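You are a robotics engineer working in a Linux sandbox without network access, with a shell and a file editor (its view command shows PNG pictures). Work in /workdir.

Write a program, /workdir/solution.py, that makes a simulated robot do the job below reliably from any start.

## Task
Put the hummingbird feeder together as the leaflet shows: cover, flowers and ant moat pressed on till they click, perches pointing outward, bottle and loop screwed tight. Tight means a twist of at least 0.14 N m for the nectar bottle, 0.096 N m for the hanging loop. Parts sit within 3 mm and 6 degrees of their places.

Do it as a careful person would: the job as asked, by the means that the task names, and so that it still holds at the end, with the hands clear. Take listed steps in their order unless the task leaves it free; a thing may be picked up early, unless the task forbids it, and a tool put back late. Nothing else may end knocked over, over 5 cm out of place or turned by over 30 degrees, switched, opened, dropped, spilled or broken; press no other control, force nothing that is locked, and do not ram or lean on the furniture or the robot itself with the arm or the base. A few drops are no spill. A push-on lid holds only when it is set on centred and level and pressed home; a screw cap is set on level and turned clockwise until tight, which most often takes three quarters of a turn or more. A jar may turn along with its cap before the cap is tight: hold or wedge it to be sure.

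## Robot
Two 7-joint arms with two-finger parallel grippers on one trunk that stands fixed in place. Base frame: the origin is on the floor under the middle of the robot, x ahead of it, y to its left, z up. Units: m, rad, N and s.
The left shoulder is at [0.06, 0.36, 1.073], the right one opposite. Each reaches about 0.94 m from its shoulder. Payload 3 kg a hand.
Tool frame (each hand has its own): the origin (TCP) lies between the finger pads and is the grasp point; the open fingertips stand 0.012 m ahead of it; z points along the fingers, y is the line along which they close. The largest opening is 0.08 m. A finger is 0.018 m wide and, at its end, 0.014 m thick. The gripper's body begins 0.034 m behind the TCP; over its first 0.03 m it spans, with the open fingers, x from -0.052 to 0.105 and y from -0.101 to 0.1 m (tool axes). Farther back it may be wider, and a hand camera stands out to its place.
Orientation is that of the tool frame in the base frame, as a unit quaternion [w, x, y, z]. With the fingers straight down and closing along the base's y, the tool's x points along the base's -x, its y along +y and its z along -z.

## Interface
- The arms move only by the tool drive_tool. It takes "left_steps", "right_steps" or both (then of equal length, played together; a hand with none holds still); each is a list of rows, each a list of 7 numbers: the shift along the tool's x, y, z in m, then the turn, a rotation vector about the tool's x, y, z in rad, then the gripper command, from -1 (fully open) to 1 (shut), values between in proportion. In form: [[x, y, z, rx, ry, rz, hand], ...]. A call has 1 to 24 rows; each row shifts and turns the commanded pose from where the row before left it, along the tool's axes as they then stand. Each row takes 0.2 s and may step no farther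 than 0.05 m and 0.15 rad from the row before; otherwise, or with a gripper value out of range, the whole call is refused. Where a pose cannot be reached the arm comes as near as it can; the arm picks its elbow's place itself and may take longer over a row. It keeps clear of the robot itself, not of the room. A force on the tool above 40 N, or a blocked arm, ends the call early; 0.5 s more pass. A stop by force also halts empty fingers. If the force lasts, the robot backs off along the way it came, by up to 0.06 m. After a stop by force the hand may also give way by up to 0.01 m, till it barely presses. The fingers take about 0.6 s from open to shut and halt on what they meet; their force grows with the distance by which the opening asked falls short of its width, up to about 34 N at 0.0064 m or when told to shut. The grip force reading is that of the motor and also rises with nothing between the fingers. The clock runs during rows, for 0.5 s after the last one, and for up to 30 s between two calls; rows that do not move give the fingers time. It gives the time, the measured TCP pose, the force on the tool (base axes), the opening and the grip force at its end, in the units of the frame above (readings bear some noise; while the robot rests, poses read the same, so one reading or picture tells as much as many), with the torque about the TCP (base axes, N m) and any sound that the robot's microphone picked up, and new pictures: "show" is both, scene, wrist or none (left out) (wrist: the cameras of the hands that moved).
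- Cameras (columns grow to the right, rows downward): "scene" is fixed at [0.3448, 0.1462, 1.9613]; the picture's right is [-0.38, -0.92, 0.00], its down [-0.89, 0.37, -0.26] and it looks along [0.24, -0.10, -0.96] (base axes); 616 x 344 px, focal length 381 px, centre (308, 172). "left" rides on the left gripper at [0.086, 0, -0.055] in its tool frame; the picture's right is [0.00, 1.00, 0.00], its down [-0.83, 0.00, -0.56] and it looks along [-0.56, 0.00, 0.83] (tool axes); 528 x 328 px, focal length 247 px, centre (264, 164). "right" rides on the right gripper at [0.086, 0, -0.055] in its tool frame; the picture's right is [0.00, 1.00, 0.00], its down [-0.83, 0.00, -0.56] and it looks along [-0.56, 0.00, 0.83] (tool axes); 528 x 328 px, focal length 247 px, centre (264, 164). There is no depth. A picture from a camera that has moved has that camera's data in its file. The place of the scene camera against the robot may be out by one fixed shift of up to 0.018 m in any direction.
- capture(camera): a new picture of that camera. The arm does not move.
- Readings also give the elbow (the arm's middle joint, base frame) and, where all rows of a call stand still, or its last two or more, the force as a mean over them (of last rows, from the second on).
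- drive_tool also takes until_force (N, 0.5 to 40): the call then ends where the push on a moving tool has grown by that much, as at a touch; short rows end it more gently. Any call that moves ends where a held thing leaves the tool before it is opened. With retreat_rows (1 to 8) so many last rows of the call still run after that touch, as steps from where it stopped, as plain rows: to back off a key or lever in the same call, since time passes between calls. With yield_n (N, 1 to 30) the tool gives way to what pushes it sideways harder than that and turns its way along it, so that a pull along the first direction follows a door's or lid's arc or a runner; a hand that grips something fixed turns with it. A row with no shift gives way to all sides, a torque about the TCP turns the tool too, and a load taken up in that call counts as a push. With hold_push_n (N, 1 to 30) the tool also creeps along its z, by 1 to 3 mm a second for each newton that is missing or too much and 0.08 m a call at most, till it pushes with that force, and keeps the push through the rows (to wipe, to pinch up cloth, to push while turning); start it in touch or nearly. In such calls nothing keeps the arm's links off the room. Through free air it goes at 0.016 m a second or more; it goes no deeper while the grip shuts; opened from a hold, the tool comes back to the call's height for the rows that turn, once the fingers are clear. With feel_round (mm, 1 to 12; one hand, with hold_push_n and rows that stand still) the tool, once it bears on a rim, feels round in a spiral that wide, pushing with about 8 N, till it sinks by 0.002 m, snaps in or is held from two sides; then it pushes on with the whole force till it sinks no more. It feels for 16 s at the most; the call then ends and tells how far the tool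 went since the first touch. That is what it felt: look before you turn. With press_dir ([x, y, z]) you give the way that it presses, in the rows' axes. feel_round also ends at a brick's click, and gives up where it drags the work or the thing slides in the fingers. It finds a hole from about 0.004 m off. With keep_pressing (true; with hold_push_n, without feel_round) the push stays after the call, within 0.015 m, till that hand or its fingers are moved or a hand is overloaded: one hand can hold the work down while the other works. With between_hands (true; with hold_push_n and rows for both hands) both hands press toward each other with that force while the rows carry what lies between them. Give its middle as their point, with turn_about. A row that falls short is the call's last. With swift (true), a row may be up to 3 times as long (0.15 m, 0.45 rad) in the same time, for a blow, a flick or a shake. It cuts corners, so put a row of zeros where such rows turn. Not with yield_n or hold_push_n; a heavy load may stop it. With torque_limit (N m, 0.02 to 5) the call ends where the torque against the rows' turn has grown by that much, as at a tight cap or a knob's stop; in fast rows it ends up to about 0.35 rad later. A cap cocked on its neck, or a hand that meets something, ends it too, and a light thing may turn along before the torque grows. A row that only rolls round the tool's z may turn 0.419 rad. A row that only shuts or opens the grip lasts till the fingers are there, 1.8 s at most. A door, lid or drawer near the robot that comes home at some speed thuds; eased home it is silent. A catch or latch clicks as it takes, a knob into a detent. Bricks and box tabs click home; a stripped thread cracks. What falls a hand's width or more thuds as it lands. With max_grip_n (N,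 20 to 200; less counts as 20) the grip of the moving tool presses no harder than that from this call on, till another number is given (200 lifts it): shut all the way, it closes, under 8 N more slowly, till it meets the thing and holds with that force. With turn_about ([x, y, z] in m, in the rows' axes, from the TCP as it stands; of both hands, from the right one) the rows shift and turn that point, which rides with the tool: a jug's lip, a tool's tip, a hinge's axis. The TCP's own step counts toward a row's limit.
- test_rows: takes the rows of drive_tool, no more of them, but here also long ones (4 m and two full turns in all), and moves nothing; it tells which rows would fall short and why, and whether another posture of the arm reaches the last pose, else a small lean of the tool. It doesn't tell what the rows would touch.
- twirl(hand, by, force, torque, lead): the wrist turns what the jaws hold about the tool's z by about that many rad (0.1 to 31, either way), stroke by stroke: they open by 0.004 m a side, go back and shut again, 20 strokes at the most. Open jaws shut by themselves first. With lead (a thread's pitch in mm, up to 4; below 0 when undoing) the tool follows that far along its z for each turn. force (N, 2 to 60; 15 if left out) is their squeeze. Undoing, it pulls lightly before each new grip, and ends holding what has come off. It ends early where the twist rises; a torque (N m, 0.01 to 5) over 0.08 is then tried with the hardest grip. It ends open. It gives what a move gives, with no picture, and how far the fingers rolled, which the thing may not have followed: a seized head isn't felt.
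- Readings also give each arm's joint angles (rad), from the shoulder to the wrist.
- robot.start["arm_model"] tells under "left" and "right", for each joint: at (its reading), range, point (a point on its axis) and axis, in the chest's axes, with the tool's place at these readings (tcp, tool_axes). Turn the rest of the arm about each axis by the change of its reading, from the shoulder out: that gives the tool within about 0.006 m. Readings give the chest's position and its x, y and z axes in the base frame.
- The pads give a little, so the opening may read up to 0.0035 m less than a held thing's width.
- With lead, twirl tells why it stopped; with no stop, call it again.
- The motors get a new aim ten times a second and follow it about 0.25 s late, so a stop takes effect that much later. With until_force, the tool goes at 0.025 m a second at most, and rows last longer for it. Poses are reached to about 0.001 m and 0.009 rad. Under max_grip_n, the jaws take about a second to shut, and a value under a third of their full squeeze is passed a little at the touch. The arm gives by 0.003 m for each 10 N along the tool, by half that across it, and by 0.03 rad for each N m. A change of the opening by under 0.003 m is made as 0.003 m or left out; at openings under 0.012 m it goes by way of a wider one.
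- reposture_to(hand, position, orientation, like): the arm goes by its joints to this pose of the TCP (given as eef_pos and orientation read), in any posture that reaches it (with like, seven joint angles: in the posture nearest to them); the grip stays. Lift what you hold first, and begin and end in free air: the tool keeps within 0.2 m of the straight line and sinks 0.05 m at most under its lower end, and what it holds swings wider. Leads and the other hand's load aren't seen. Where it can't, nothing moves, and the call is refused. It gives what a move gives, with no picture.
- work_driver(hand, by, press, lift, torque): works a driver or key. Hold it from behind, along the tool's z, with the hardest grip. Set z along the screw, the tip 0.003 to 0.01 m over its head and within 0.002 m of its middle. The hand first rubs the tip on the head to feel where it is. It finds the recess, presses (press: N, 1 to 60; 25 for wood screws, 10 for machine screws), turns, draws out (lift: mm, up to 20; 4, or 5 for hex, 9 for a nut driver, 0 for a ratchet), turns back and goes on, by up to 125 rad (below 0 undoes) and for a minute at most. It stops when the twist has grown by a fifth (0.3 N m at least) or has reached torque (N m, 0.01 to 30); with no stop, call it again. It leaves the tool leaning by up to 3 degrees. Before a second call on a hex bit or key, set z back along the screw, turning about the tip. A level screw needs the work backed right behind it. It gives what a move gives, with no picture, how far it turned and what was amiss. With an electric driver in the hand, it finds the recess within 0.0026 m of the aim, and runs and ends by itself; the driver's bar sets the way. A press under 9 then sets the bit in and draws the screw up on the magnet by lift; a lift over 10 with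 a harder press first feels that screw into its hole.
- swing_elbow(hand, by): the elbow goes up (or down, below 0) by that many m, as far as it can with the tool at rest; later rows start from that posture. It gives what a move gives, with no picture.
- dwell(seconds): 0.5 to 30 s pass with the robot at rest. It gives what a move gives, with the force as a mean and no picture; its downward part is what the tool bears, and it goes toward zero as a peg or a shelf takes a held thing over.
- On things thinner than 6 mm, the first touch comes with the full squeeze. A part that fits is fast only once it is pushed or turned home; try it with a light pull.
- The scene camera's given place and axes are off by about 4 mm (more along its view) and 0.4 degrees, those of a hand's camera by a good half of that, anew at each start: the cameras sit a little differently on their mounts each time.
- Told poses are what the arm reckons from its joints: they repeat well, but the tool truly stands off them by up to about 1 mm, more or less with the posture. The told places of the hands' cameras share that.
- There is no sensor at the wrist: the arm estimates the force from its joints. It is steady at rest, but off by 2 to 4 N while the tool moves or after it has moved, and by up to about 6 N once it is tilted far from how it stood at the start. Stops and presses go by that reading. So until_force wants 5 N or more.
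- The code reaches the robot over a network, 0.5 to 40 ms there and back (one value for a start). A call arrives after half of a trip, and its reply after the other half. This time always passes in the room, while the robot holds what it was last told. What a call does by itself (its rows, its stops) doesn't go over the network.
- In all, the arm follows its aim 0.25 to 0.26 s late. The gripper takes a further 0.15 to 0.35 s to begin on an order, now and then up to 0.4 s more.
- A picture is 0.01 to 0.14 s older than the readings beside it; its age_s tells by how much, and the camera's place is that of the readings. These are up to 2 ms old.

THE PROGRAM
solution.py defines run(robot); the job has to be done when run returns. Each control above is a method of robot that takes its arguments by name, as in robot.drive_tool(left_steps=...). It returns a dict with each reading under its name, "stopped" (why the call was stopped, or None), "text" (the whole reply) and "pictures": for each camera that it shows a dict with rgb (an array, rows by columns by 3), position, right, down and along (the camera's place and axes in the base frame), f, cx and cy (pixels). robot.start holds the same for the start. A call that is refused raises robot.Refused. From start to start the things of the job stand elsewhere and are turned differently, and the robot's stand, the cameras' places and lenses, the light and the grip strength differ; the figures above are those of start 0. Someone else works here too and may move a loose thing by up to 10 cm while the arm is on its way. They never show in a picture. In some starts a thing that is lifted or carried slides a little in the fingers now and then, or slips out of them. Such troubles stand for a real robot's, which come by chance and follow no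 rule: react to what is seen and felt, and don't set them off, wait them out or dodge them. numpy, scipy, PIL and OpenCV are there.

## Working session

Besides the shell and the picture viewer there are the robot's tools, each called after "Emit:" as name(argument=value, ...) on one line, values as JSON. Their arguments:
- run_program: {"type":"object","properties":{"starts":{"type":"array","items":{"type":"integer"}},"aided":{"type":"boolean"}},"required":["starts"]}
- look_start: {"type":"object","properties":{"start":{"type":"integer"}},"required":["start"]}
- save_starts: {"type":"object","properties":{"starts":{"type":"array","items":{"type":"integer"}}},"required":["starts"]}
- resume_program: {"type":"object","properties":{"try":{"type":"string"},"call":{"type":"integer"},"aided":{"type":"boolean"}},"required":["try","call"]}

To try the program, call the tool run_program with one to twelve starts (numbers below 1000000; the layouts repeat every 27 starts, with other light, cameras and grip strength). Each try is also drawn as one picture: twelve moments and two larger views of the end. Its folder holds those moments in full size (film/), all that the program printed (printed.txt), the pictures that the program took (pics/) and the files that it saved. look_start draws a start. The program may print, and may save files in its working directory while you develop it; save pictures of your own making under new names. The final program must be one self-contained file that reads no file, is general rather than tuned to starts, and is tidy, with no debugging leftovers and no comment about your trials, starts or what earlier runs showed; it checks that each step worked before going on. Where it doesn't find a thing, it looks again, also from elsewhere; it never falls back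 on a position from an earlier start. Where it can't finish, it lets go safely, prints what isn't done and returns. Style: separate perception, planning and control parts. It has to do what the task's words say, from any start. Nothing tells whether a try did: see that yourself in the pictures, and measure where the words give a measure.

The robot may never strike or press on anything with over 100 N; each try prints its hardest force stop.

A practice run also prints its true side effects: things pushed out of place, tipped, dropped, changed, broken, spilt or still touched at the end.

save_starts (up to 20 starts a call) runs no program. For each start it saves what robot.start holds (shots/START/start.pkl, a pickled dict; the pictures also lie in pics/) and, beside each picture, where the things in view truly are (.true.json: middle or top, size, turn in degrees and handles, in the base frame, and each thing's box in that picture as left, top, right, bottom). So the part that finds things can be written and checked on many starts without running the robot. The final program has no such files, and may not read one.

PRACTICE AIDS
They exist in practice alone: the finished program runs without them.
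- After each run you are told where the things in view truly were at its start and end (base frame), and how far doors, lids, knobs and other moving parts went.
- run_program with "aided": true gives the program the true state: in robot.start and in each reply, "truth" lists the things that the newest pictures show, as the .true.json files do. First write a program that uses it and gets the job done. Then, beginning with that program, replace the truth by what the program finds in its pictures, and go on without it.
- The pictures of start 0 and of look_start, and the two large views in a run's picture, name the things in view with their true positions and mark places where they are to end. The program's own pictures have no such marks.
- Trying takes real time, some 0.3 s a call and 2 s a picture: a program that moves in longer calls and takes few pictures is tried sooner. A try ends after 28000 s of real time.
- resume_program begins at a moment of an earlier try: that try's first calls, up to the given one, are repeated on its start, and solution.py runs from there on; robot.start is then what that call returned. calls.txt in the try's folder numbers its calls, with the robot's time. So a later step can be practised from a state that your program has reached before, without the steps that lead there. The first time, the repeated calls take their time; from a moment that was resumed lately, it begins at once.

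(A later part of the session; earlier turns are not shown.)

```bash
cd /workdir/dev; cat src/30_planning.py
```

```text
# ======================================================================================
# Planning
# ======================================================================================

def tool_pose(point, facing, pitch=0, roll=0):
    """The tool pointing down with its camera toward an azimuth; a pitch raises the camera's side."""
    return frame(point) @ turn(Z, facing) @ turn(X, roll) @ turn(Y, -pitch) @ turn(X, 180)


def backed(pose, distance):
    return pose @ frame(-distance * Z)


# ---------------------------------------------------------------- what an arm reaches

Posture = namedtuple("Posture", "stretch bend twist outward wrist elbow")


class Reach:
    """The geometry of an arm that holds its elbow up."""

    UPPER_ARM, FOREARM, WRIST_OFFSET, HAND = 0.3266, 0.3928, 0.088, 0.207
    FOREARM_DIP = math.radians(12.1)
    STRETCH = 0.712         # the most from the shoulder to the wrist
    CROSSING = 0.18         # how far a hand goes over to the other arm's side

    def __init__(self, start, side):
        model = start["arm_model"][side]
        self.side, self.sign = side, 1 if side == "left" else -1
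        self.shoulder = np.add(start["chest position"], model["point"][0])
        way = -np.sign(np.dot(model["axis"][6], model["tool_axes"][2]))
        self.rolls = np.sort(way * np.degrees(model["range"][6])) + (12, -12)
        self.shunned = []   # poses at which something went wrong

    def posture(self, tip, pointing):
        flange = tip - self.HAND * pointing
        forearm = unit((flange - self.shoulder) * (1, 1, 0))
        for _ in range(4):
            outward = unit(forearm - (forearm @ pointing) * pointing)
            wrist = flange - self.WRIST_OFFSET * outward
            span = wrist - self.shoulder
            stretch = math.hypot(*span)
            cosine = (self.FOREARM ** 2 + stretch ** 2 - self.UPPER_ARM ** 2) / (2 * self.FOREARM * stretch)
            pitch = math.asin(span[2] / stretch) - math.acos(min(cosine, 1))
            heading = polar(1, azimuth(span))
            forearm = heading * math.cos(pitch - self.FOREARM_DIP) + Z * math.sin(pitch - self.FOREARM_DIP)
        elbow = wrist - self.FOREARM * (heading * math.cos(pitch) + Z * math.sin(pitch))
        twist = angle_between(pointing - (pointing @ forearm) * forearm, forearm * forearm[2] - Z)
        steady = angle_between(outward, forearm - (forearm @ pointing) * pointing) < 8
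        return Posture(stretch, angle_between(forearm, pointing) * steady, twist, outward, wrist, elbow)

    def roll(self, pose, posture=None):
        """The wrist's roll, anticlockwise seen from behind the tool and 0 with the camera toward the arm."""
        outward = (posture or self.posture(pose[:3, 3], pose[:3, 2])).outward
        roll = math.degrees(math.atan2(-outward @ pose[:3, 1], -outward @ pose[:3, 0]))
        return self.rolls.mean() + wrapped(roll - self.rolls.mean())

    def strain(self, pose, posture=None):
        """A cost that grows toward the arm's limits and is infinite beyond them."""
        posture = posture or self.posture(pose[:3, 3], pose[:3, 2])
        roll = self.roll(pose, posture)
        spare_roll = min(roll - self.rolls[0], self.rolls[1] - roll)
        crossing = -self.sign * min(pose[1, 3], posture.wrist[1], key=lambda y: self.sign * y)
        if not (0.25 < posture.stretch < self.STRETCH and posture.bend > 12 and posture.twist < 125
                and spare_roll > 0 and crossing < self.CROSSING):
            return math.inf
        return (30 * max(posture.stretch - 0.685, 0) + 0.03 * max(20 - spare_roll, 0) + 0.03 * max(30 - posture.bend, 0)
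                + 0.02 * max(posture.twist - 85, 0) + 3 * max(crossing - 0.05, 0)
                + sum(2 for other in self.shunned if within(pose, other, 0.02, 8)))

    def drawn_in(self, pose, height, radius):
        """The pose at no less than a height, moved toward the shoulder till it is within a radius and within reach."""
        pose = raised(pose, max(height - pose[2, 3], 0))
        inward = unit((self.shoulder - pose[:3, 3]) * (1, 1, 0))
        pose = shifted(pose, inward * max(apart(pose[:3, 3], self.shoulder) - radius, 0))
        for _ in range(3):
            excess = self.posture(pose[:3, 3], pose[:3, 2]).stretch - self.STRETCH + 0.006
            pose = shifted(pose, inward * max(excess, 0))
        return pose

    def between(self, start, goal):
        """Poses from one to another, swinging about the shoulder and rolling within the wrist's range."""
        ends = []
        for pose in (start, goal):
            heading = azimuth(pose[:3, 3] - self.shoulder)
            ends.append([heading, apart(pose[:3, 3], self.shoulder), pose[2, 3], self.roll(pose),
                         *pose[:3, 2] @ turn(Z, heading)[:3, :3]])
        swing, _, _, roll = np.subtract(ends[1], ends[0])[:4]
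        sweep = math.hypot(max(abs(swing + roll), abs(roll)), angle_between(start[:3, 2], goal[:3, 2]))
        count = math.ceil(max(np.linalg.norm(goal[:3, 3] - start[:3, 3]) / 0.042, sweep / 7.8, 1))
        path = []
        for heading, radius, height, roll, *pointing in np.linspace(*ends, count + 1)[1:-1]:
            tip = self.shoulder * (1, 1, 0) + polar(radius, heading) + height * Z
            pointing = unit(turn(Z, heading)[:3, :3] @ pointing)
            camera_side = turn(pointing, -roll)[:3, :3] @ -self.posture(tip, pointing).outward
            path.append(frame(tip, np.c_[camera_side, np.cross(pointing, camera_side), pointing]))
        return path + [goal]

    def station(self, ahead, inward, up):
        """A pose with the fingers down and the camera looking ahead, given from the shoulder."""
        return tool_pose(self.shoulder + (ahead, -self.sign * inward, up), 180)


# ---------------------------------------------------------------- what is in the way

def box_distances(points, boxes):
    """The distance of each point from each box."""
    outside = np.abs(points - boxes.mean(axis=2)[:, None]) - np.ptp(boxes, axis=2)[:, None] / 2
    return np.sqrt((np.maximum(outside, 0) ** 2).sum(axis=2))


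def box_bounds(pose, boxes):
    """The lowest and the highest coordinates of each box that rides with a pose."""
    middles, halves = moved(pose, boxes.mean(axis=2)), np.ptp(boxes, axis=2) / 2 @ np.abs(pose[:3, :3]).T
    return middles - halves, middles + halves


class Obstacles:
    """The top, the walls, the leaflet and some parts. Gaps are what is left beyond a safe margin."""

    RIGHT_ROOM, LEFT_ROOM = 0.15, 0.45      # beyond the ends of the top

    def __init__(self, top, parts):
        clouds = [top.leaflet_cloud, *(moved(part.pose, part.kind.cloud) for part in parts)]
        self.top, self.points = top, np.vstack(clouds)
        self.margins = np.where(np.arange(len(self.points)) < len(clouds[0]), 0.003, 0.001)
        self.tall = self.points[self.points[:, 2] > top.height + 0.06]

    def gaps(self, pose, posture, boxes):
        """The gaps of a hand made of boxes: to the things and walls, and to the top."""
        margins = np.where(np.arange(len(boxes)) < 4, 0.0005, 0.003)
        local = (self.points - pose[:3, 3]) @ pose[:3, :3]
        near = ((local > boxes[..., 0].min(axis=0) - 0.03) & (local < boxes[..., 1].max(axis=0) + 0.03)).all(axis=1)
        gap = (box_distances(local[near], boxes) - self.margins[near] - margins[:, None]).min(initial=0.03)

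        low, high = box_bounds(inverse(self.top.pose) @ pose, boxes)
        low, high = (low - margins[:, None]).min(axis=0), (high + margins[:, None]).max(axis=0)
        gap = min(gap, self.top.size[0] + Top.WALL_GAP - 0.002 - high[0], low[1] + self.RIGHT_ROOM,
                  self.top.size[1] + self.LEFT_ROOM - high[1])

        axle = 0.07 * np.cross(pose[:3, 2], posture.outward)
        for a, b, radius in ((posture.wrist - axle, posture.wrist + axle, 0.065), (posture.wrist, posture.elbow, 0.08)):
            along = np.clip((self.tall - a) @ (b - a) / ((b - a) @ (b - a)), 0, 1)
            gap = min(gap, np.linalg.norm(self.tall - a - along[:, None] * (b - a), axis=1).min() - radius)
        return gap, low[2]

    def cost(self, reach, poses, opening):
        """The cost of the worst of some poses of a hand; infinite if one is out of reach or touches something."""
        postures, strain, tightness = [], 0, 0
        for pose in poses:
            postures.append(reach.posture(pose[:3, 3], pose[:3, 2]))
            strain = max(strain, reach.strain(pose, postures[-1]))
            if strain == math.inf:
                return strain
        boxes = gripper_boxes(opening)
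        for pose, posture in zip(poses, postures):
            gap, floor_gap = self.gaps(pose, posture, boxes)
            if min(gap, floor_gap) < 0:
                return math.inf
            tightness = max(tightness, 200 * (0.007 - gap))
        return strain + tightness

    def route(self, reach, start, goal, boxes, laden=False):
        """A way between two poses, as low as will do, and over the top if the hand is laden."""
        def gap(pose):
            return min(self.gaps(pose, reach.posture(pose[:3, 3], pose[:3, 2]), boxes))

        def passable(pose, room):
            distances = [np.linalg.norm(pose[:3, 3] - end[:3, 3]) for end in (start, goal)]
            needed = min(room, *(end_gap + 5 * room * distance for end_gap, distance in zip(end_gaps, distances)))
            return (min(distances) < 0.04 or reach.strain(pose) < math.inf) and gap(pose) > needed - 0.002

        end_gaps = gap(start), gap(goal)
        least_inset = min(0.035, *(self.top.inset(end[:3, 3]) - 0.005 for end in (start, goal)))
        level = max(start[2, 3], goal[2, 3])
        ways = [[]] + [[reach.drawn_in(end, level + rise, radius) for end in (start, goal)] for radius, rise in sorted(
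            itertools.product((1, 0.75, 0.67, 0.6, 0.5), (0, 0.03, 0.07, 0.12, 0.18, 0.25)), key=lambda way: way[1] - 0.25 * way[0])]
        for room, over_top in [(0.02, True), (0.01, True)] * laden + [(0.02, False), (0.002, False)]:
            for corners in ways:
                path = []
                for a, b in itertools.pairwise([start, *corners, goal]):
                    if not np.allclose(a, b, atol=1e-4):
                        path += reach.between(a, b) + [b]       # a pose that comes twice keeps the corner from being cut
                if all(self.top.inset(pose[:3, 3]) > least_inset for pose in path if over_top) and all(
                        passable(pose, room) for pose in path):
                    return path[:-1]
        raise Trouble("there is no clear way for the arm")


# ---------------------------------------------------------------- grasps

# The tool's pose is in the part's frame. Only grasps that fit are used to put a part into the feeder.
Grasp = namedtuple("Grasp", "pose opening width cost fits")

# Where a part is gripped as it lies: the point between the pads, the azimuths of the camera, the width there,
# and the least height of the fingertips. A low point is held by the pads' lower corner, so far off their middle.
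Hold = namedtuple("Hold", "point facings width tip_height rolls fitting_pitches cost corner",
                  defaults=[(0,), (), 0, 0])
PITCHES, SLIGHT_PITCHES = (0, 10, -10, 20, -20, 30, -27, 38, -33, 46, 54), (0, 10, -10, 20, -20)
ROUND_ROLLS = (0, 15, -15, 28, -28, 38, -38)
HOLDS = {
    BASE: [Hold(polar(0.0608, angle) + 0.0245 * Z, (angle - 90, angle + 90), 0.0025, 0.0155, (0,), PITCHES)
           for angle in range(0, 360, 15) if 25 < angle % 90 < 65],
    PERCH: [Hold((0.001, 0, 0.012), (0,), 0.0138, 0.0025, (0, 14, -14), SLIGHT_PITCHES),
            Hold((0.001, 0, 0.012), (180,), 0.0138, 0.0025, (0, 14, -14), SLIGHT_PITCHES, cost=0.3),
            Hold((0, 0, 0.013), (90, 270), 0.0138, 0.0062, (0, 12, -12), cost=1, corner=0.004),
            Hold((0, 0, 0.012), (16, 32, 148, 164, 196, 212, 328, 344), 0.018, 0.0062, cost=2.5, corner=0.004),
            Hold((0, 0, 0.013), (58, 74, 106, 122, 238, 254, 286, 302), 0.018, 0.0062, cost=3, corner=0.004)],
    COVER: [Hold(0.021 * Z, range(45, 360, 90), 0.0489, 0.014, (0,), SLIGHT_PITCHES)],
    FLOWER: [Hold(0.0132 * Z, range(18, 360, 36), 0.0258, 0.0035, (0,), SLIGHT_PITCHES)],
    BOTTLE: [Hold((0.024, 0, 0.0277), (0,), 0.0546, 0.003, ROUND_ROLLS, (-27, -20, -10)),
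             Hold((0.024, 0, 0.0277), (180,), 0.0546, 0.003, ROUND_ROLLS, cost=0.5),
             Hold((0, 0, 0.0277), (0, 180), 0.0546, 0.003, ROUND_ROLLS),
             Hold((-0.019, 0, 0.0277), (0, 180), 0.0546, 0.003, ROUND_ROLLS, cost=0.4),
             Hold((-0.048, 0, 0.0277), (0, 180), 0.042, 0.003, ROUND_ROLLS, cost=1)],
    MOAT: [Hold(0.02 * Z, range(0, 360, 20), 0.0513, 0.006, (0,), SLIGHT_PITCHES)],
    LOOP: [Hold((0.0062, 0, 0.0064), (0,), 0.0276, 0.0014, (0,), (-20,), corner=0.003),
           Hold((0.0062, 0, 0.0064), (180,), 0.0276, 0.0014, corner=0.003),
           Hold((-0.0125, 0, 0.013), (0, 14, 28, 152, 166, 180, 194, 208, 332, 346), 0.025, 0.007, cost=2, corner=0.005),
           Hold((-0.0005, 0, 0.0038), (90, 270), 0.04, 0.001, cost=2.5, corner=0.006)],
    TIPPED_FLOWER: [Hold((0.005, 0, 0.012), (0, 180), 0.0258, 0.002),
                    Hold(0.011 * Z, (90, 270), 0.017, 0.002, cost=1)],
    UPTURNED_FLOWER: [Hold(0.009 * Z, range(0, 360, 24), 0.0176, 0.004, corner=0.005)]}

# For a fallen part: the lean from upright below which it topples onto its next side when it is let go.
TOPPLING_LEANS = {TIPPED_FLOWER: 22, UPTURNED_FLOWER: 108}


@cache
def grasps(kind):
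    """All grasps of a kind, the cheapest first, each as deep as the top and the part itself allow."""
    found, cloud = [], moved(kind.rest, kind.cloud)
    for hold in HOLDS[kind]:
        for facing, pitch, roll in itertools.product(hold.facings, PITCHES, hold.rolls):
            opening = hold.width + (0.011 if roll else 0.015)
            boxes = gripper_boxes(opening)
            pose = tool_pose(hold.point, facing, pitch, roll) @ frame(hold.corner * np.sign(pitch) * X)
            lows = box_bounds(pose, boxes)[0][:, 2]
            back = max((max(hold.tip_height - lows[:2].min(), 0.0045 - lows[2:].min())) / -pose[2, 2], -0.002)
            while back < 0.0105 and box_distances(moved(inverse(backed(pose, back)), cloud), boxes[4:7]).min() < 0.002:
                back += 0.002
            if back < 0.0105:
                fits = pitch in hold.fitting_pitches and abs(roll) <= 15 * (kind is BOTTLE)
                cost = hold.cost + 0.03 * abs(pitch + 20 * (fits and kind in (BOTTLE, LOOP))) + 0.05 * abs(roll)
                found.append(Grasp(inverse(kind.rest) @ backed(pose, back), opening, hold.width, cost, fits))
    return sorted(found, key=lambda grasp: grasp.cost)


# The grip from above for screwing: the height of the TCP over the part's origin, the opening and the width.
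TopGrip = namedtuple("TopGrip", "height opening width")
TOP_GRIPS = {BOTTLE: TopGrip(0.090, 0.075, 0.0546), LOOP: TopGrip(RING_HEIGHT + 0.003, 0.045, 0.006)}


# ---------------------------------------------------------------- what to move where

Move = namedtuple("Move", "cost part reach grasp goal seated")


class Planner:
    STANDOFF = 0.075        # back along the tool, where a part is looked at before it is picked
    HOVER = 0.055           # over a place, where it is looked at before a part is put there
    SITE_RADIUS = 0.112     # that the feeder needs, with its perches
    SITE_REACH = 0.745      # from a shoulder, within which the arm can do every step

    def __init__(self, scene, reaches):
        self.scene, self.reaches = scene, reaches

    def obstacles(self, *leaving_out):
        return Obstacles(self.scene.top, self.scene.others(*leaving_out))

    def free_seats(self, kind):
        scene = self.scene
        if kind is BASE:    # its tabs square to the edges of the top
            return [frame(scene.site, scene.top.pose[:3, :3]) @ turn(Z, angle) for angle in range(0, 360, 90)]
        poses = [scene.fitted(JOINTS[kind].onto)[0].pose @ seat for seat in seats(kind)]
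        return [pose for pose in poses if all(apart(pose[:3, 3], part.position) > 0.02 for part in scene.fitted(kind))]

    def serving(self, site):
        return [reach for reach in self.reaches if apart(site, reach.shoulder) < self.SITE_REACH
                and reach.sign * site[1] > TAB_RADIUS + 0.01 - Reach.CROSSING]

    def crowding(self, site, margin):
        return [part for part in self.scene.loose if part.kind is not BASE and np.linalg.norm(
            (moved(part.pose, part.kind.cloud[::5]) - site)[:, :2], axis=1).min() < self.SITE_RADIUS + margin]

    def choose_site(self):
        """The place for the feeder that asks for the fewest parts to be moved aside or passed between the arms."""
        top = self.scene.top

        def cost(site):
            reaches, crowding = self.serving(site), self.crowding(site, 0.01)
            passed = [part for part in self.scene.loose if part not in crowding and not any(
                apart(part.middle, reach.shoulder) < 0.85 and reach.sign * part.middle[1] > -Reach.CROSSING
                for reach in reaches)]
            return (len(crowding) + len(passed) + 20 * max(0.135 - top.leaflet_gap(site), 0)
                    + 20 * max(0.11 - top.inset(site), 0)
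                    + sum(15 * max(apart(site, reach.shoulder) - 0.69, 0) for reach in reaches) / len(reaches))

        sites = top.grid(0.01)
        sites = sites[(top.inset(sites) > 0.086) & (top.leaflet_gap(sites) > self.SITE_RADIUS)]
        tried = []
        for site in sorted((site for site in sites if self.serving(site)), key=cost):
            if len(tried) < 12 and all(apart(site, other) > 0.035 for other in tried):
                tried.append(site)
                if self.works_out(site):
                    return site
        if not tried:
            raise Trouble("there is no room for the feeder within reach")
        return tried[0]

    def works_out(self, site):
        """Plays the whole job through in thought."""
        scene = Scene(self.scene.top)
        scene.site, scene.loose = site, [Part(part.kind, part.pose) for part in self.scene.loose]
        planner, spare_moves = Planner(scene, self.reaches), 14
        try:
            for kind in KINDS:
                while scene.lying(kind) and spare_moves:
                    move = planner.next_move(kind)
                    move.part.pose = move.goal
                    if move.seated:
                        scene.count_in(move.part)
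                    else:
                        spare_moves -= 1
        except Trouble:
            return False
        return not scene.loose

    def pick_cost(self, obstacles, reach, pose, grasp):
        tool = pose @ grasp.pose
        poses = [tool, raised(tool, 0.02), *(backed(tool, distance) for distance in (0.015, 0.04, self.STANDOFF))]
        return obstacles.cost(reach, poses, grasp.opening)

    def place_cost(self, obstacles, reach, pose, grasp):
        tool = pose @ grasp.pose
        poses = [tool, raised(tool, self.HOVER), raised(tool, 0.02), backed(tool, 0.02), backed(tool, 0.05)]
        return obstacles.cost(reach, poses, grasp.opening)

    def picks(self, part, obstacles, choice, most):
        """The cheapest ways for each arm to pick a part: cost, arm, grasp."""
        picks = []
        for reach in self.reaches:
            costs = ((grasp.cost + self.pick_cost(obstacles, reach, part.pose, grasp), reach, grasp) for grasp in choice)
            picks += itertools.islice((pick for pick in costs if pick[0] < math.inf), most)
        return sorted(picks, key=lambda pick: pick[0])

    def best_move(self, part, obstacles, picks, goals, seated):
        best = Move(math.inf, part, None, None, None, seated)
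        for cost, reach, grasp in picks:
            for goal in goals if cost + 0.15 < best.cost else ():
                total = cost + self.place_cost(obstacles, reach, goal, grasp)
                if total < best.cost:
                    best = Move(total, part, reach, grasp, goal, seated)
        return best

    def seating(self, part):
        """The best way to take a part straight to a seat."""
        obstacles = self.obstacles(part)
        picks = self.picks(part, obstacles, [grasp for grasp in grasps(part.kind) if grasp.fits], 14)
        return self.best_move(part, obstacles, picks, self.free_seats(part.kind), True)

    def free_spots(self, part, spare=0):
        """Places where a part can lie with some room to spare, the roomiest and handiest first."""
        scene, top, radius = self.scene, self.scene.top, part.kind.radius + spare
        spots = top.grid(0.015)
        rooms = [top.inset(spots) + 0.2 * radius, top.leaflet_gap(spots) - 0.012,
                 np.linalg.norm(spots - scene.site, axis=1) - self.SITE_RADIUS - 0.005]
        rooms += [KDTree(moved(other.pose, other.kind.cloud)[:, :2]).query(spots[:, :2])[0]
                  for other in scene.loose if other is not part]
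        room = np.min(rooms, axis=0) - radius
        far = np.min([np.linalg.norm((spots - reach.shoulder)[:, :2], axis=1)
                      for reach in self.serving(scene.site) or self.reaches], axis=0)
        costs = 40 * np.maximum(0.04 - room, 0) + 8 * np.maximum(far - 0.7, 0) + np.linalg.norm(spots - part.middle, axis=1)
        return [spots[k] for k in np.argsort(costs) if room[k] > 0.01]

    def takers(self, part, obstacles):
        """The arms and easy grasps that can bring a part to a free seat, as far as that can be told yet."""
        if part.kind in TOPPLING_LEANS:
            return [(reach, grasp) for grasp in grasps(part.kind) for reach in self.reaches
                    if (part.kind.rest @ grasp.pose)[2, 0] > 0.7 and grasp.cost < 2]
        easy = [grasp for grasp in grasps(part.kind) if grasp.fits and grasp.cost < 0.7]
        if part.kind is BASE or not self.scene.fitted(JOINTS[part.kind].onto):
            return [(reach, grasp) for grasp in easy for reach in self.serving(self.scene.site) or self.reaches][:24]
        goals = self.free_seats(part.kind)
        return list(itertools.islice(((reach, grasp) for grasp in easy for reach in self.reaches if any(
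            self.place_cost(obstacles, reach, goal, grasp) < math.inf for goal in goals)), 24))

    def relocation(self, part, away_from=()):
        """The best way to lay a part where it is out of the way and easy to take to its seat."""
        obstacles, kind = self.obstacles(part), part.kind
        picks, takers = self.picks(part, obstacles, grasps(kind), 6), self.takers(part, obstacles)
        best, tried = Move(math.inf, part, None, None, None, False), 0
        for spot in self.free_spots(part) if picks and takers else ():
            if any(apart(spot, other.middle) < kind.radius + 0.12 for other in away_from) or not any(
                    apart(spot, reach.shoulder) < 0.84 and reach.sign * spot[1] > -Reach.CROSSING for _, reach, _ in picks):
                continue
            for angle in range(0, 360, 30):
                goal = frame(spot) @ turn(Z, angle) @ kind.rest
                move = self.best_move(part, obstacles, picks, [goal], False)
                if move.cost + 0.1 < best.cost:
                    later = next((cost for reach, grasp in takers
                                  if (cost := self.pick_cost(obstacles, reach, goal, grasp)) < 1.5), math.inf)
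                    best = min(best, move._replace(cost=move.cost + later), key=lambda move: move.cost)
            tried += 1
            if best.cost < picks[0][0] + 0.3 * tried or tried > 60:
                break
        return best

    def righting(self, part):
        """The best way to tip a fallen part over, about the line between the pads, toward lying as it should."""
        obstacles, kind = self.obstacles(part), part.kind
        best, spots = Move(math.inf, part, None, None, None, False), self.free_spots(part, 0.02)[:40:4]
        for grasp in grasps(kind):
            for pitch in (52, 46, -27):
                pose = tool_pose((0, 0, 0), 0, pitch) @ inverse(grasp.pose)
                lean = angle_between(pose[:3, 2], Z)
                if lean > TOPPLING_LEANS[kind]:
                    continue
                lowest = min(moved(pose, kind.points)[:, 2].min(),
                             box_bounds(pose @ grasp.pose, gripper_boxes(grasp.opening))[0][:, 2].min() - 0.0045)
                goals = [frame(spot - lowest * Z) @ turn(Z, angle) @ pose for spot in spots for angle in range(0, 360, 45)]
                picks = [(cost + 0.06 * lean, *pick) for cost, *pick in self.picks(part, obstacles, [grasp], 1)]
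                best = min(best, self.best_move(part, obstacles, picks, goals, False), key=lambda move: move.cost)
        return best

    def moves(self, kind):
        """Moves toward seating a part of this kind, from the most direct on; some may be impossible."""
        crowding = self.crowding(self.scene.site, -0.003 if self.scene.feeder else 0.004)
        parts = crowding or self.scene.lying(kind)
        yield from (self.righting(part) for part in parts if part.kind in TOPPLING_LEANS)
        if not crowding:
            yield min(map(self.seating, parts), key=lambda move: move.cost)
        yield from map(self.relocation, parts)
        for part in parts:
            for other in sorted(self.scene.loose, key=lambda other: apart(other.middle, part.middle)):
                if other is not part and apart(other.middle, part.middle) < other.kind.radius + 0.14 and self.picks(
                        part, self.obstacles(part, other), grasps(part.kind), 1):
                    yield self.relocation(other, away_from=[part])

    def next_move(self, kind):
        for move in self.moves(kind):
            if move.cost < math.inf:
                return move
        raise Trouble(f"no arm can get the {kind.name} to its place")

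    def allows(self, move):
        """Whether a planned move is still possible."""
        obstacles = self.obstacles(move.part)
        return (self.pick_cost(obstacles, move.reach, move.part.pose, move.grasp)
                + self.place_cost(obstacles, move.reach, move.goal, move.grasp)) < math.inf

    def viewpoints(self, reach, part):
        """Poses from which the camera sees a part from several sides, slants and distances."""
        obstacles, poses = self.obstacles(), []
        toward_arm = azimuth(reach.shoulder - part.position)
        for roll, pitch, distance in ((-80, 0, 0.17), (-80, -30, 0.2), (0, 0, 0.26), (0, 25, 0.17), (80, 25, 0.22),
                                      (80, -30, 0.17), (165, 0, 0.17), (165, -25, 0.22)):
            choice = [tool_pose(part.middle, toward_arm - reach.sign * roll, pitch + lean) @ frame(-CAMERA - further * CAMERA_AIM)
                      for further in (distance, distance + 0.05) for lean in (0, 12, -12)]
            poses += itertools.islice((pose for pose in choice if obstacles.cost(
                reach, [pose, raised(pose, -0.015)], FULL_OPENING) < 1), 1)
        return poses

    def screwing(self, part, preferred):
        """The arm and the tool's first pose for half a turn of a standing part."""
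        obstacles, grip, best = self.obstacles(part), TOP_GRIPS[part.kind], (math.inf, None, None)
        facings = azimuth(part.pose[:3, 0]) + np.arange(0, 360, 180 if part.kind is LOOP else 20)
        for reach, facing in itertools.product(self.reaches, facings):
            tool = tool_pose(part.position + grip.height * Z, facing)
            stroke = [turned(tool, -angle) for angle in range(0, 181, 20)]
            cost = obstacles.cost(reach, stroke + [raised(tool, 0.035)], grip.opening) + (reach is not preferred)
            if cost < best[0] and reach.roll(stroke[-1]) < reach.roll(tool):
                best = cost, reach, tool
        if best[0] == math.inf:
            raise Trouble(f"no arm can turn the {part.kind.name}")
        return best[1:]
```

```bash
cd /workdir/dev; cat src/40_control.py src/50_job.py
```

```text
# ======================================================================================
# Control
# ======================================================================================

class Arm:
    """One arm with its gripper and its camera."""

    GIVE = 0.0003       # along the tool, for each newton
    STILL = [0.0] * 6

    def __init__(self, robot, side):
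        self.robot, self.side, self.reach = robot, side, Reach(robot.start, side)
        self.reading = robot.start
        self.opening = FULL_OPENING     # as asked of the gripper
        self.clicked = False            # whether a click was heard since this was last cleared
        self.calibrated = False
        self.mount = np.eye(4)          # the camera's true pose in its told frame
        self.offset = np.zeros(3)       # from told positions to those of the scene

    @property
    def pose(self):
        w, *xyz = self.reading[f"{self.side}_orientation"]
        return frame(self.reading[f"{self.side}_eef_pos"] + self.offset, Rotation.from_quat([*xyz, w]).as_matrix())

    @property
    def width(self):
        return self.reading[f"{self.side}_width"]

    @property
    def bearing(self):
        """The upward force on the tool."""
        return self.reading[f"{self.side}_wrist_force"][2]

    def look(self, top=None):
        picture = self.robot.capture(camera=self.side)["pictures"][self.side]
        axes = Rotation.from_matrix(np.c_[picture["right"], picture["down"], picture["along"]]).as_matrix()
        view = View(picture["rgb"], picture["f"], (picture["cx"], picture["cy"]),
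                    frame(picture["position"] + self.offset, axes) @ self.mount,
                    [moved(self.pose, shape) for shape in finger_shapes(self.width)])
        if top:
            view.balance_on(top)
        return view

    def play(self, steps, openings=None, **options):
        """Runs steps of the tool, each with an opening of the fingers; tells why they were stopped, if they were."""
        rows = [[*map(float, step), float(np.clip(1 - 2 * opening / FULL_OPENING, -1, 1))]
                for step, opening in zip(steps, openings or itertools.repeat(self.opening))]
        for k in range(0, len(rows), 24):
            try:
                self.reading = self.robot.drive_tool(**{f"{self.side}_steps": rows[k:k + 24]}, **options)
            except self.robot.Refused as refusal:
                raise Trouble(f"a move was refused: {refusal}") from refusal
            self.clicked |= "snap" in self.reading["text"]
            if self.reading["stopped"]:
                return self.reading["stopped"]
        return None

    def steps(self, path, length=0.049):
        steps = []
        for start, goal in itertools.pairwise([self.pose, *path]):
            change = inverse(start) @ goal
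            shift, spin = change[:3, 3], rotation_vector(change[:3, :3])
            count = math.ceil(max(np.linalg.norm(shift) / length, np.linalg.norm(spin) / 0.148, 1))
            steps += [[*shift @ rotation(spin * k / count) / count, *spin / count] for k in range(count)]
        return steps

    def follow(self, path, exact=False):
        """Goes through free air along poses, and corrects what is left at the last."""
        goal, tolerance = path[-1], (0.0003, 0.25) if exact else (0.003, 1.5)
        for _ in range(4):
            if stop := self.play(self.steps(path)):
                raise Trouble(f"the {self.side} arm was stopped: {stop}")
            path = [goal]
            if within(self.pose, goal, *tolerance):
                return
        if not within(self.pose, goal, 0.003, 1.5):
            self.reach.shunned.append(goal)
            raise Trouble(f"the {self.side} arm falls short of its goal")

    def feel(self, goal, force, length=0.0015):
        """Goes slowly toward a pose till the push has grown by a force; tells how far short of it the tool is."""
        way = unit(goal[:3, 3] - self.pose[:3, 3])
        self.play(self.steps([goal], length), until_force=force)
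        return (goal[:3, 3] - self.pose[:3, 3]) @ way

    def press(self, height, force):
        """Pushes straight down with a force, for the tool to end at a height; tells how far over it the tool is."""
        pose = self.pose
        self.feel(raised(pose, height - pose[2, 3] - self.GIVE * (force + 4)), force, 0.001)
        return self.pose[2, 3] - height

    def search(self):
        """Feels round in a spiral, pressing down, till a part that bears on a rim sinks in."""
        self.play([self.STILL] * 2, hold_push_n=10, feel_round=3, press_dir=[float(x) for x in -self.pose[2, :3]])

    def set_opening(self, opening):
        self.opening = opening
        self.play([self.STILL])

    def grip(self, width):
        """Shuts the fingers in small steps, so that they meet a thing gently; tells whether it has about this width."""
        openings = [*np.arange(self.opening - 0.0035, max(width - 0.005, 0.012), -0.0035), 0]
        self.opening = 0
        self.play([self.STILL] * len(openings), openings)
        return self.holds(width)

    def holds(self, width):
        return max(width - 0.007, 0.0008) < self.width < width + 0.003

    def screw(self, angle, press):
        """Turns clockwise about the tool's axis while pressing along it."""
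        count = math.ceil(max(angle / 11, 4))
        turning = [[0, 0, 0, 0, 0, math.radians(angle) / count]] * count
        if stop := self.play([self.STILL] * 4 + turning, hold_push_n=press):
            raise Trouble(f"the {self.side} arm was stopped: {stop}")

    def unhand(self, opening, press):
        """Lets go after a pressing turn, and takes back what the press has wound up."""
        self.set_opening(opening)
        self.play([[0, 0, -2 * self.GIVE * press - 0.004, 0, 0, 0]])


Load = namedtuple("Load", "arm part grasp origin")      # the origin is the tool's pose at the pick


class Job:
    # Places of a hand from its shoulder: ahead, inward, up.
    STATIONS = ((0.42, -0.04, 0.10), (0.60, -0.04, 0.14), (0.60, 0.21, 0.14), (0.42, 0.21, 0.10))
    MORE_STATIONS = ((0.33, 0.08, 0.16), (0.50, -0.12, 0.18), (0.66, 0.08, 0.15), (0.52, 0.36, 0.16))
    PARKING = (0.36, -0.05, 0.09)
    MOST_SETBACKS = 8       # while one part is put in its place
    MOST_STEPS = 200

    def __init__(self, robot):
        self.arms = {side: Arm(robot, side) for side in ("left", "right")}
        self.scene = self.planner = self.load = None
        self.active = None      # the arm that is out of its parking place
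        self.witness = None     # the arm that has just measured the feeder
        self.screwed = 0.0      # how far the part that was last put on has been screwed
        self.tight = []
        self.setbacks = Counter()       # by the number of parts that were in place

    # ------------------------------------------------------------ the order of work

    def assemble(self):
        for _ in range(self.MOST_STEPS):
            try:
                if not self.advance():
                    return
            except Trouble as trouble:
                self.recover(trouble)
        raise Trouble("the work makes no headway")

    def undone(self):
        """The kinds of parts that are not yet all in place and tight."""
        return [kind for kind in KINDS if not self.scene or len(self.scene.fitted(kind)) < kind.count
                or kind in TOP_GRIPS and self.scene.fitted(kind)[0] not in self.tight]

    def advance(self):
        """Does the next step of the leaflet; tells whether there was one."""
        if self.scene is None:
            self.survey()
        if self.scene.site is None:
            self.scene.site = self.planner.choose_site()
        for kind in self.undone():
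            if self.scene.lying(kind):
                self.carry_out(self.planner.next_move(kind))
            else:
                self.tighten(self.scene.fitted(kind)[0])
            return True
        self.park()
        return False

    def recover(self, trouble):
        """Empties the hand and takes stock again."""
        stage = len(self.scene.feeder) if self.scene else 0
        while self.setbacks[stage] < self.MOST_SETBACKS:
            self.setbacks[stage] += 1
            print(f"Setback: {trouble}. Looking again.")
            try:
                self.let_go()
                self.survey()
                return
            except Trouble as further:
                trouble = further
        raise trouble

    def let_go(self):
        """Puts back what is held, opens the hand and draws it away."""
        arm = self.active
        if arm is None:
            return
        arm.play([arm.STILL] * 5)       # emptied fingers take a moment to shut
        if self.load and arm.holds(self.load.grasp.width):
            arm.play(arm.steps([raised(arm.pose, 0.03)]))
            self.travel(arm, raised(self.load.origin, Planner.HOVER))
            arm.feel(self.load.origin, 7, 0.003)
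        self.load = None
        arm.set_opening(min(arm.width + 0.012, FULL_OPENING) if arm.opening == 0 else arm.opening)
        if self.scene and arm.pose[2, 3] < self.scene.top.height + 0.24:
            arm.play(arm.steps([backed(arm.pose, 0.05)]))
        self.park()

    # ------------------------------------------------------------ getting about

    def travel(self, arm, goal, opening=None):
        if self.active is not arm:
            self.park()
        self.active = arm
        arm.opening = opening or arm.opening
        if self.scene is None:
            arm.follow(arm.reach.between(arm.pose, goal))
            return
        boxes, carried = gripper_boxes(opening or arm.width), [self.load.part] if self.load else []
        if self.load:
            points = moved(inverse(self.load.grasp.pose), self.load.part.kind.points)
            boxes = np.r_[boxes, [np.c_[points.min(axis=0), points.max(axis=0)]]]
        arm.follow(self.planner.obstacles(*carried).route(arm.reach, arm.pose, goal, boxes, bool(carried)) or [goal])

    def park(self):
        if self.active:
            self.travel(self.active, self.active.reach.station(*self.PARKING), FULL_OPENING)
        self.active = None

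    # ------------------------------------------------------------ looking

    def survey(self):
        """Finds everything from above, and from more places if something is missing."""
        views, self.witness = [], None
        for stations in (self.STATIONS, self.MORE_STATIONS):
            for arm in self.arms.values():
                for station in stations:
                    self.travel(arm, arm.reach.station(*station), FULL_OPENING)
                    views.append(arm.look())
            try:
                if self.scene is None or self.scene.site is None:
                    self.scene = Scene(find_top(views))
                    self.planner = Planner(self.scene, [arm.reach for arm in self.arms.values()])
                self.scene.take_stock(views)
                return
            except Trouble:
                if stations is self.MORE_STATIONS:
                    raise

    def calibrate(self, arm):
        """Measures how the camera sits on the hand, and the height of the top, from views all about a big part."""
        scene = self.scene
        targets = scene.fitted(COVER) or scene.fitted(BASE) or scene.lying(COVER) + scene.lying(BASE)
        target, poses = max(((part, self.planner.viewpoints(arm.reach, part)) for part in targets),
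                            key=lambda choice: len(choice[1]))
        if len(poses) < 5:
            return False
        views = []
        for pose in poses:
            self.travel(arm, pose, FULL_OPENING)
            views.append(arm.look(scene.top))
        with contextlib.suppress(Trouble):      # a camera that is far off its told place fits only all views together
            (scene.measure if target in scene.loose else scene.measure_feeder)(views[0], target)
        fit = fit_outlines(views, [target], scene.others(target), target.pose, (0.01, 0.01, 0.005, 0, 0, 0),
                           (8, 5, 3, 2, 2), (0.002,) * 3 + (0.005,) * 3)
        if fit.support < 0.5:
            raise Trouble(f"the {target.kind.name} is not where it was")
        arm.mount, arm.calibrated = arm.mount @ fit.mount, True
        arm.offset = arm.offset - fit.motion[2, 3] * Z
        return True

    def look_at_feeder(self, arm):
        cover = self.scene.fitted(COVER)[0]
        for pose in self.planner.viewpoints(arm.reach, cover)[:1]:
            self.travel(arm, pose, FULL_OPENING)
            self.scene.measure_feeder(arm.look(self.scene.top), cover)
        self.witness = arm

    def check_load(self, view):
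        """Measures how the held part sits between the fingers."""
        arm, part, grasp, _ = self.load
        part.pose = arm.pose @ inverse(grasp.pose)
        part.pose = measure_held(view, part, arm.pose, self.scene.others(part))
        self.load = self.load._replace(grasp=grasp._replace(pose=inverse(part.pose) @ arm.pose))

    # ------------------------------------------------------------ moving a part

    def carry_out(self, move):
        arm, part = self.arms[move.reach.side], move.part
        if not arm.calibrated and self.calibrate(arm):
            return
        if move.seated and part.kind is BOTTLE and self.witness is not arm:     # once held, it hides the feeder
            self.look_at_feeder(arm)
            return
        kind, expected = part.kind, part.pose
        self.travel(arm, backed(expected @ move.grasp.pose, Planner.STANDOFF), move.grasp.opening)
        try:
            self.scene.measure(arm.look(self.scene.top), part)
        except Trouble:
            arm.reach.shunned.append(expected @ move.grasp.pose)
            raise
        if not (part.kind is kind and within(expected, part.pose, 0.015, 20) and self.planner.allows(move)):
            return
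        self.pick(arm, part, move.grasp)
        self.travel(arm, raised(move.goal @ move.grasp.pose, Planner.HOVER))
        if move.seated and part.kind is not BASE:
            self.seat(move.goal)
        else:
            self.lay(move.goal)
        if move.seated:
            self.scene.count_in(part)
            self.screwed = 0.0
        self.release()
        if kind is not kind.proper:     # how it lies now remains to be seen
            part.kind, part.pose = kind.proper, frame((*part.middle[:2], self.scene.top.height)) @ kind.proper.rest
        (self.scene.confirm if move.seated else self.scene.measure)(arm.look(self.scene.top), part)

    def pick(self, arm, part, grasp):
        tool = part.pose @ grasp.pose
        arm.follow([backed(tool, 0.06), backed(tool, 0.035)], exact=True)
        short = arm.feel(tool, 8, 0.004)
        if short > 0.003 and arm.feel(tool, 8) > 0.003:
            arm.reach.shunned.append(tool)
            raise Trouble(f"something is in the way at the {part.kind.name}")
        if not arm.grip(grasp.width):
            arm.reach.shunned.append(tool)
            raise Trouble(f"the fingers missed the {part.kind.name}")
        miss = inverse(tool) @ arm.pose     # of this, the pads take out what lies across them
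        held = grasp.pose @ frame(miss[:3, 3] * (X + Z), rotation(rotation_vector(miss[:3, :3]) * Y))
        self.load = Load(arm, part, grasp._replace(pose=held), arm.pose)
        arm.follow([raised(arm.pose, 0.02)])

    def lay(self, goal):
        arm, part, grasp, _ = self.load
        tool = goal @ grasp.pose
        arm.follow([raised(tool, 0.03)], exact=True)
        if arm.feel(tool, 6, 0.003) > 0.004 and arm.feel(tool, 7) > 0.014:
            raise Trouble(f"something is in the way of the {part.kind.name}")
        part.pose = goal

    def seat(self, goal):
        """Puts the held part onto the one that takes it, and presses it home if it is one that clicks."""
        arm, part = self.load.arm, self.load.part
        joint = JOINTS[part.kind]
        onto = self.scene.fitted(joint.onto)[0]
        seat = inverse(onto.pose) @ goal
        for _ in range(3):
            view = arm.look(self.scene.top)
            self.check_load(view)
            self.scene.measure_feeder(view, onto, [part])
            goal = onto.pose @ seat
            if self.planner.place_cost(self.planner.obstacles(part), arm.reach, goal, self.load.grasp) == math.inf:
                raise Trouble(f"the {part.kind.name} cannot be seated as it is held")
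            tool = goal @ self.load.grasp.pose
            arm.follow([raised(tool, joint.lead + 0.008)], exact=True)
            if self.insert(arm, tool[2, 3], joint):
                part.pose = raised(goal, joint.rest * (joint.turns > 0))
                return
            arm.follow([raised(arm.pose, 0.012), raised(tool, Planner.HOVER)])
        raise Trouble(f"the {part.kind.name} does not go on")

    @staticmethod
    def insert(arm, height, joint):
        """Lowers the tool to the height at which the part is home; tells whether the part went on."""
        arm.clicked, rest = False, height + joint.rest
        if all(arm.press(rest, force) > joint.entry - joint.rest for force in (6, 9)):
            arm.search()
            if arm.pose[2, 3] > height + joint.entry and not arm.clicked:
                return False
        if not joint.clicks:
            if arm.press(rest, 9) > 0.0015:
                arm.press(rest, 16)
            return True
        for force in (14, 21, 28, 34):
            if not arm.clicked:
                arm.press(height, force)
        return arm.clicked

    def release(self):
        arm, _, grasp, _ = self.load
        self.load = None
        arm.set_opening(grasp.opening)
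        arm.follow([backed(arm.pose, 0.05)])

    # ------------------------------------------------------------ screwing

    def tighten(self, part):
        """Screws a part on from above. It is tight when the whole feeder, pressed onto the top, turns along."""
        scene, kind, joint = self.scene, part.kind, JOINTS[part.kind]
        onto, top_grip, full = scene.fitted(joint.onto)[0], TOP_GRIPS[kind], 360 * joint.turns
        while self.screwed < full + 720:
            reach, tool = self.planner.screwing(part, self.active and self.active.reach)
            arm = self.arms[reach.side]
            self.travel(arm, raised(tool, 0.035), top_grip.opening)
            scene.measure_feeder(arm.look(scene.top), scene.feeder[0])
            tool = shifted(tool, (part.position - tool[:3, 3]) * (1, 1, 0))
            arm.follow([raised(tool, 0.03)], exact=True)
            if arm.feel(tool, 8, 0.004) > 0.003 and arm.feel(tool, 8) > 0.003:
                raise Trouble(f"something is in the way at the {kind.name}")
            if not arm.grip(top_grip.width):
                raise Trouble(f"the fingers missed the {kind.name}")
            try:
                run_up = 15 * int(np.clip((full - 45 - self.screwed) // 15, 0, 12))
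                for angle in [run_up] * (run_up > 0) + [15] * (12 - run_up // 15):
                    arm.screw(angle, joint.press)
                    slip = -scene.measure_feeder(arm.look(scene.top), scene.feeder[0])
                    self.screwed += angle - slip
                    height = seats(kind)[0][2, 3] + joint.rest * max(1 - self.screwed / full, 0)
                    part.pose = turned(part.pose, slip - angle)
                    part.pose[2, 3] = onto.position[2] + height
                    if angle == 15 and slip > 6 and arm.bearing > 0.7 * joint.press:
                        self.tight.append(part)
                        return
            finally:
                arm.unhand(top_grip.opening, joint.press)
                arm.follow([raised(frame(tool[:3, 3], arm.pose[:3, :3]), 0.035)])
        raise Trouble(f"the {kind.name} does not come tight")


def run(robot):
    job = Job(robot)
    try:
        job.assemble()
    except Trouble as trouble:
        undone = ", ".join(kind.name for kind in job.undone())
        print(f"Giving up: {trouble}. Not done: {undone or 'clearing the hands'}.")
        try:
            job.let_go()
        except Trouble as further:
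            print(f"The hands are not clear: {further}.")
    else:
        print("The feeder is put together.")
```

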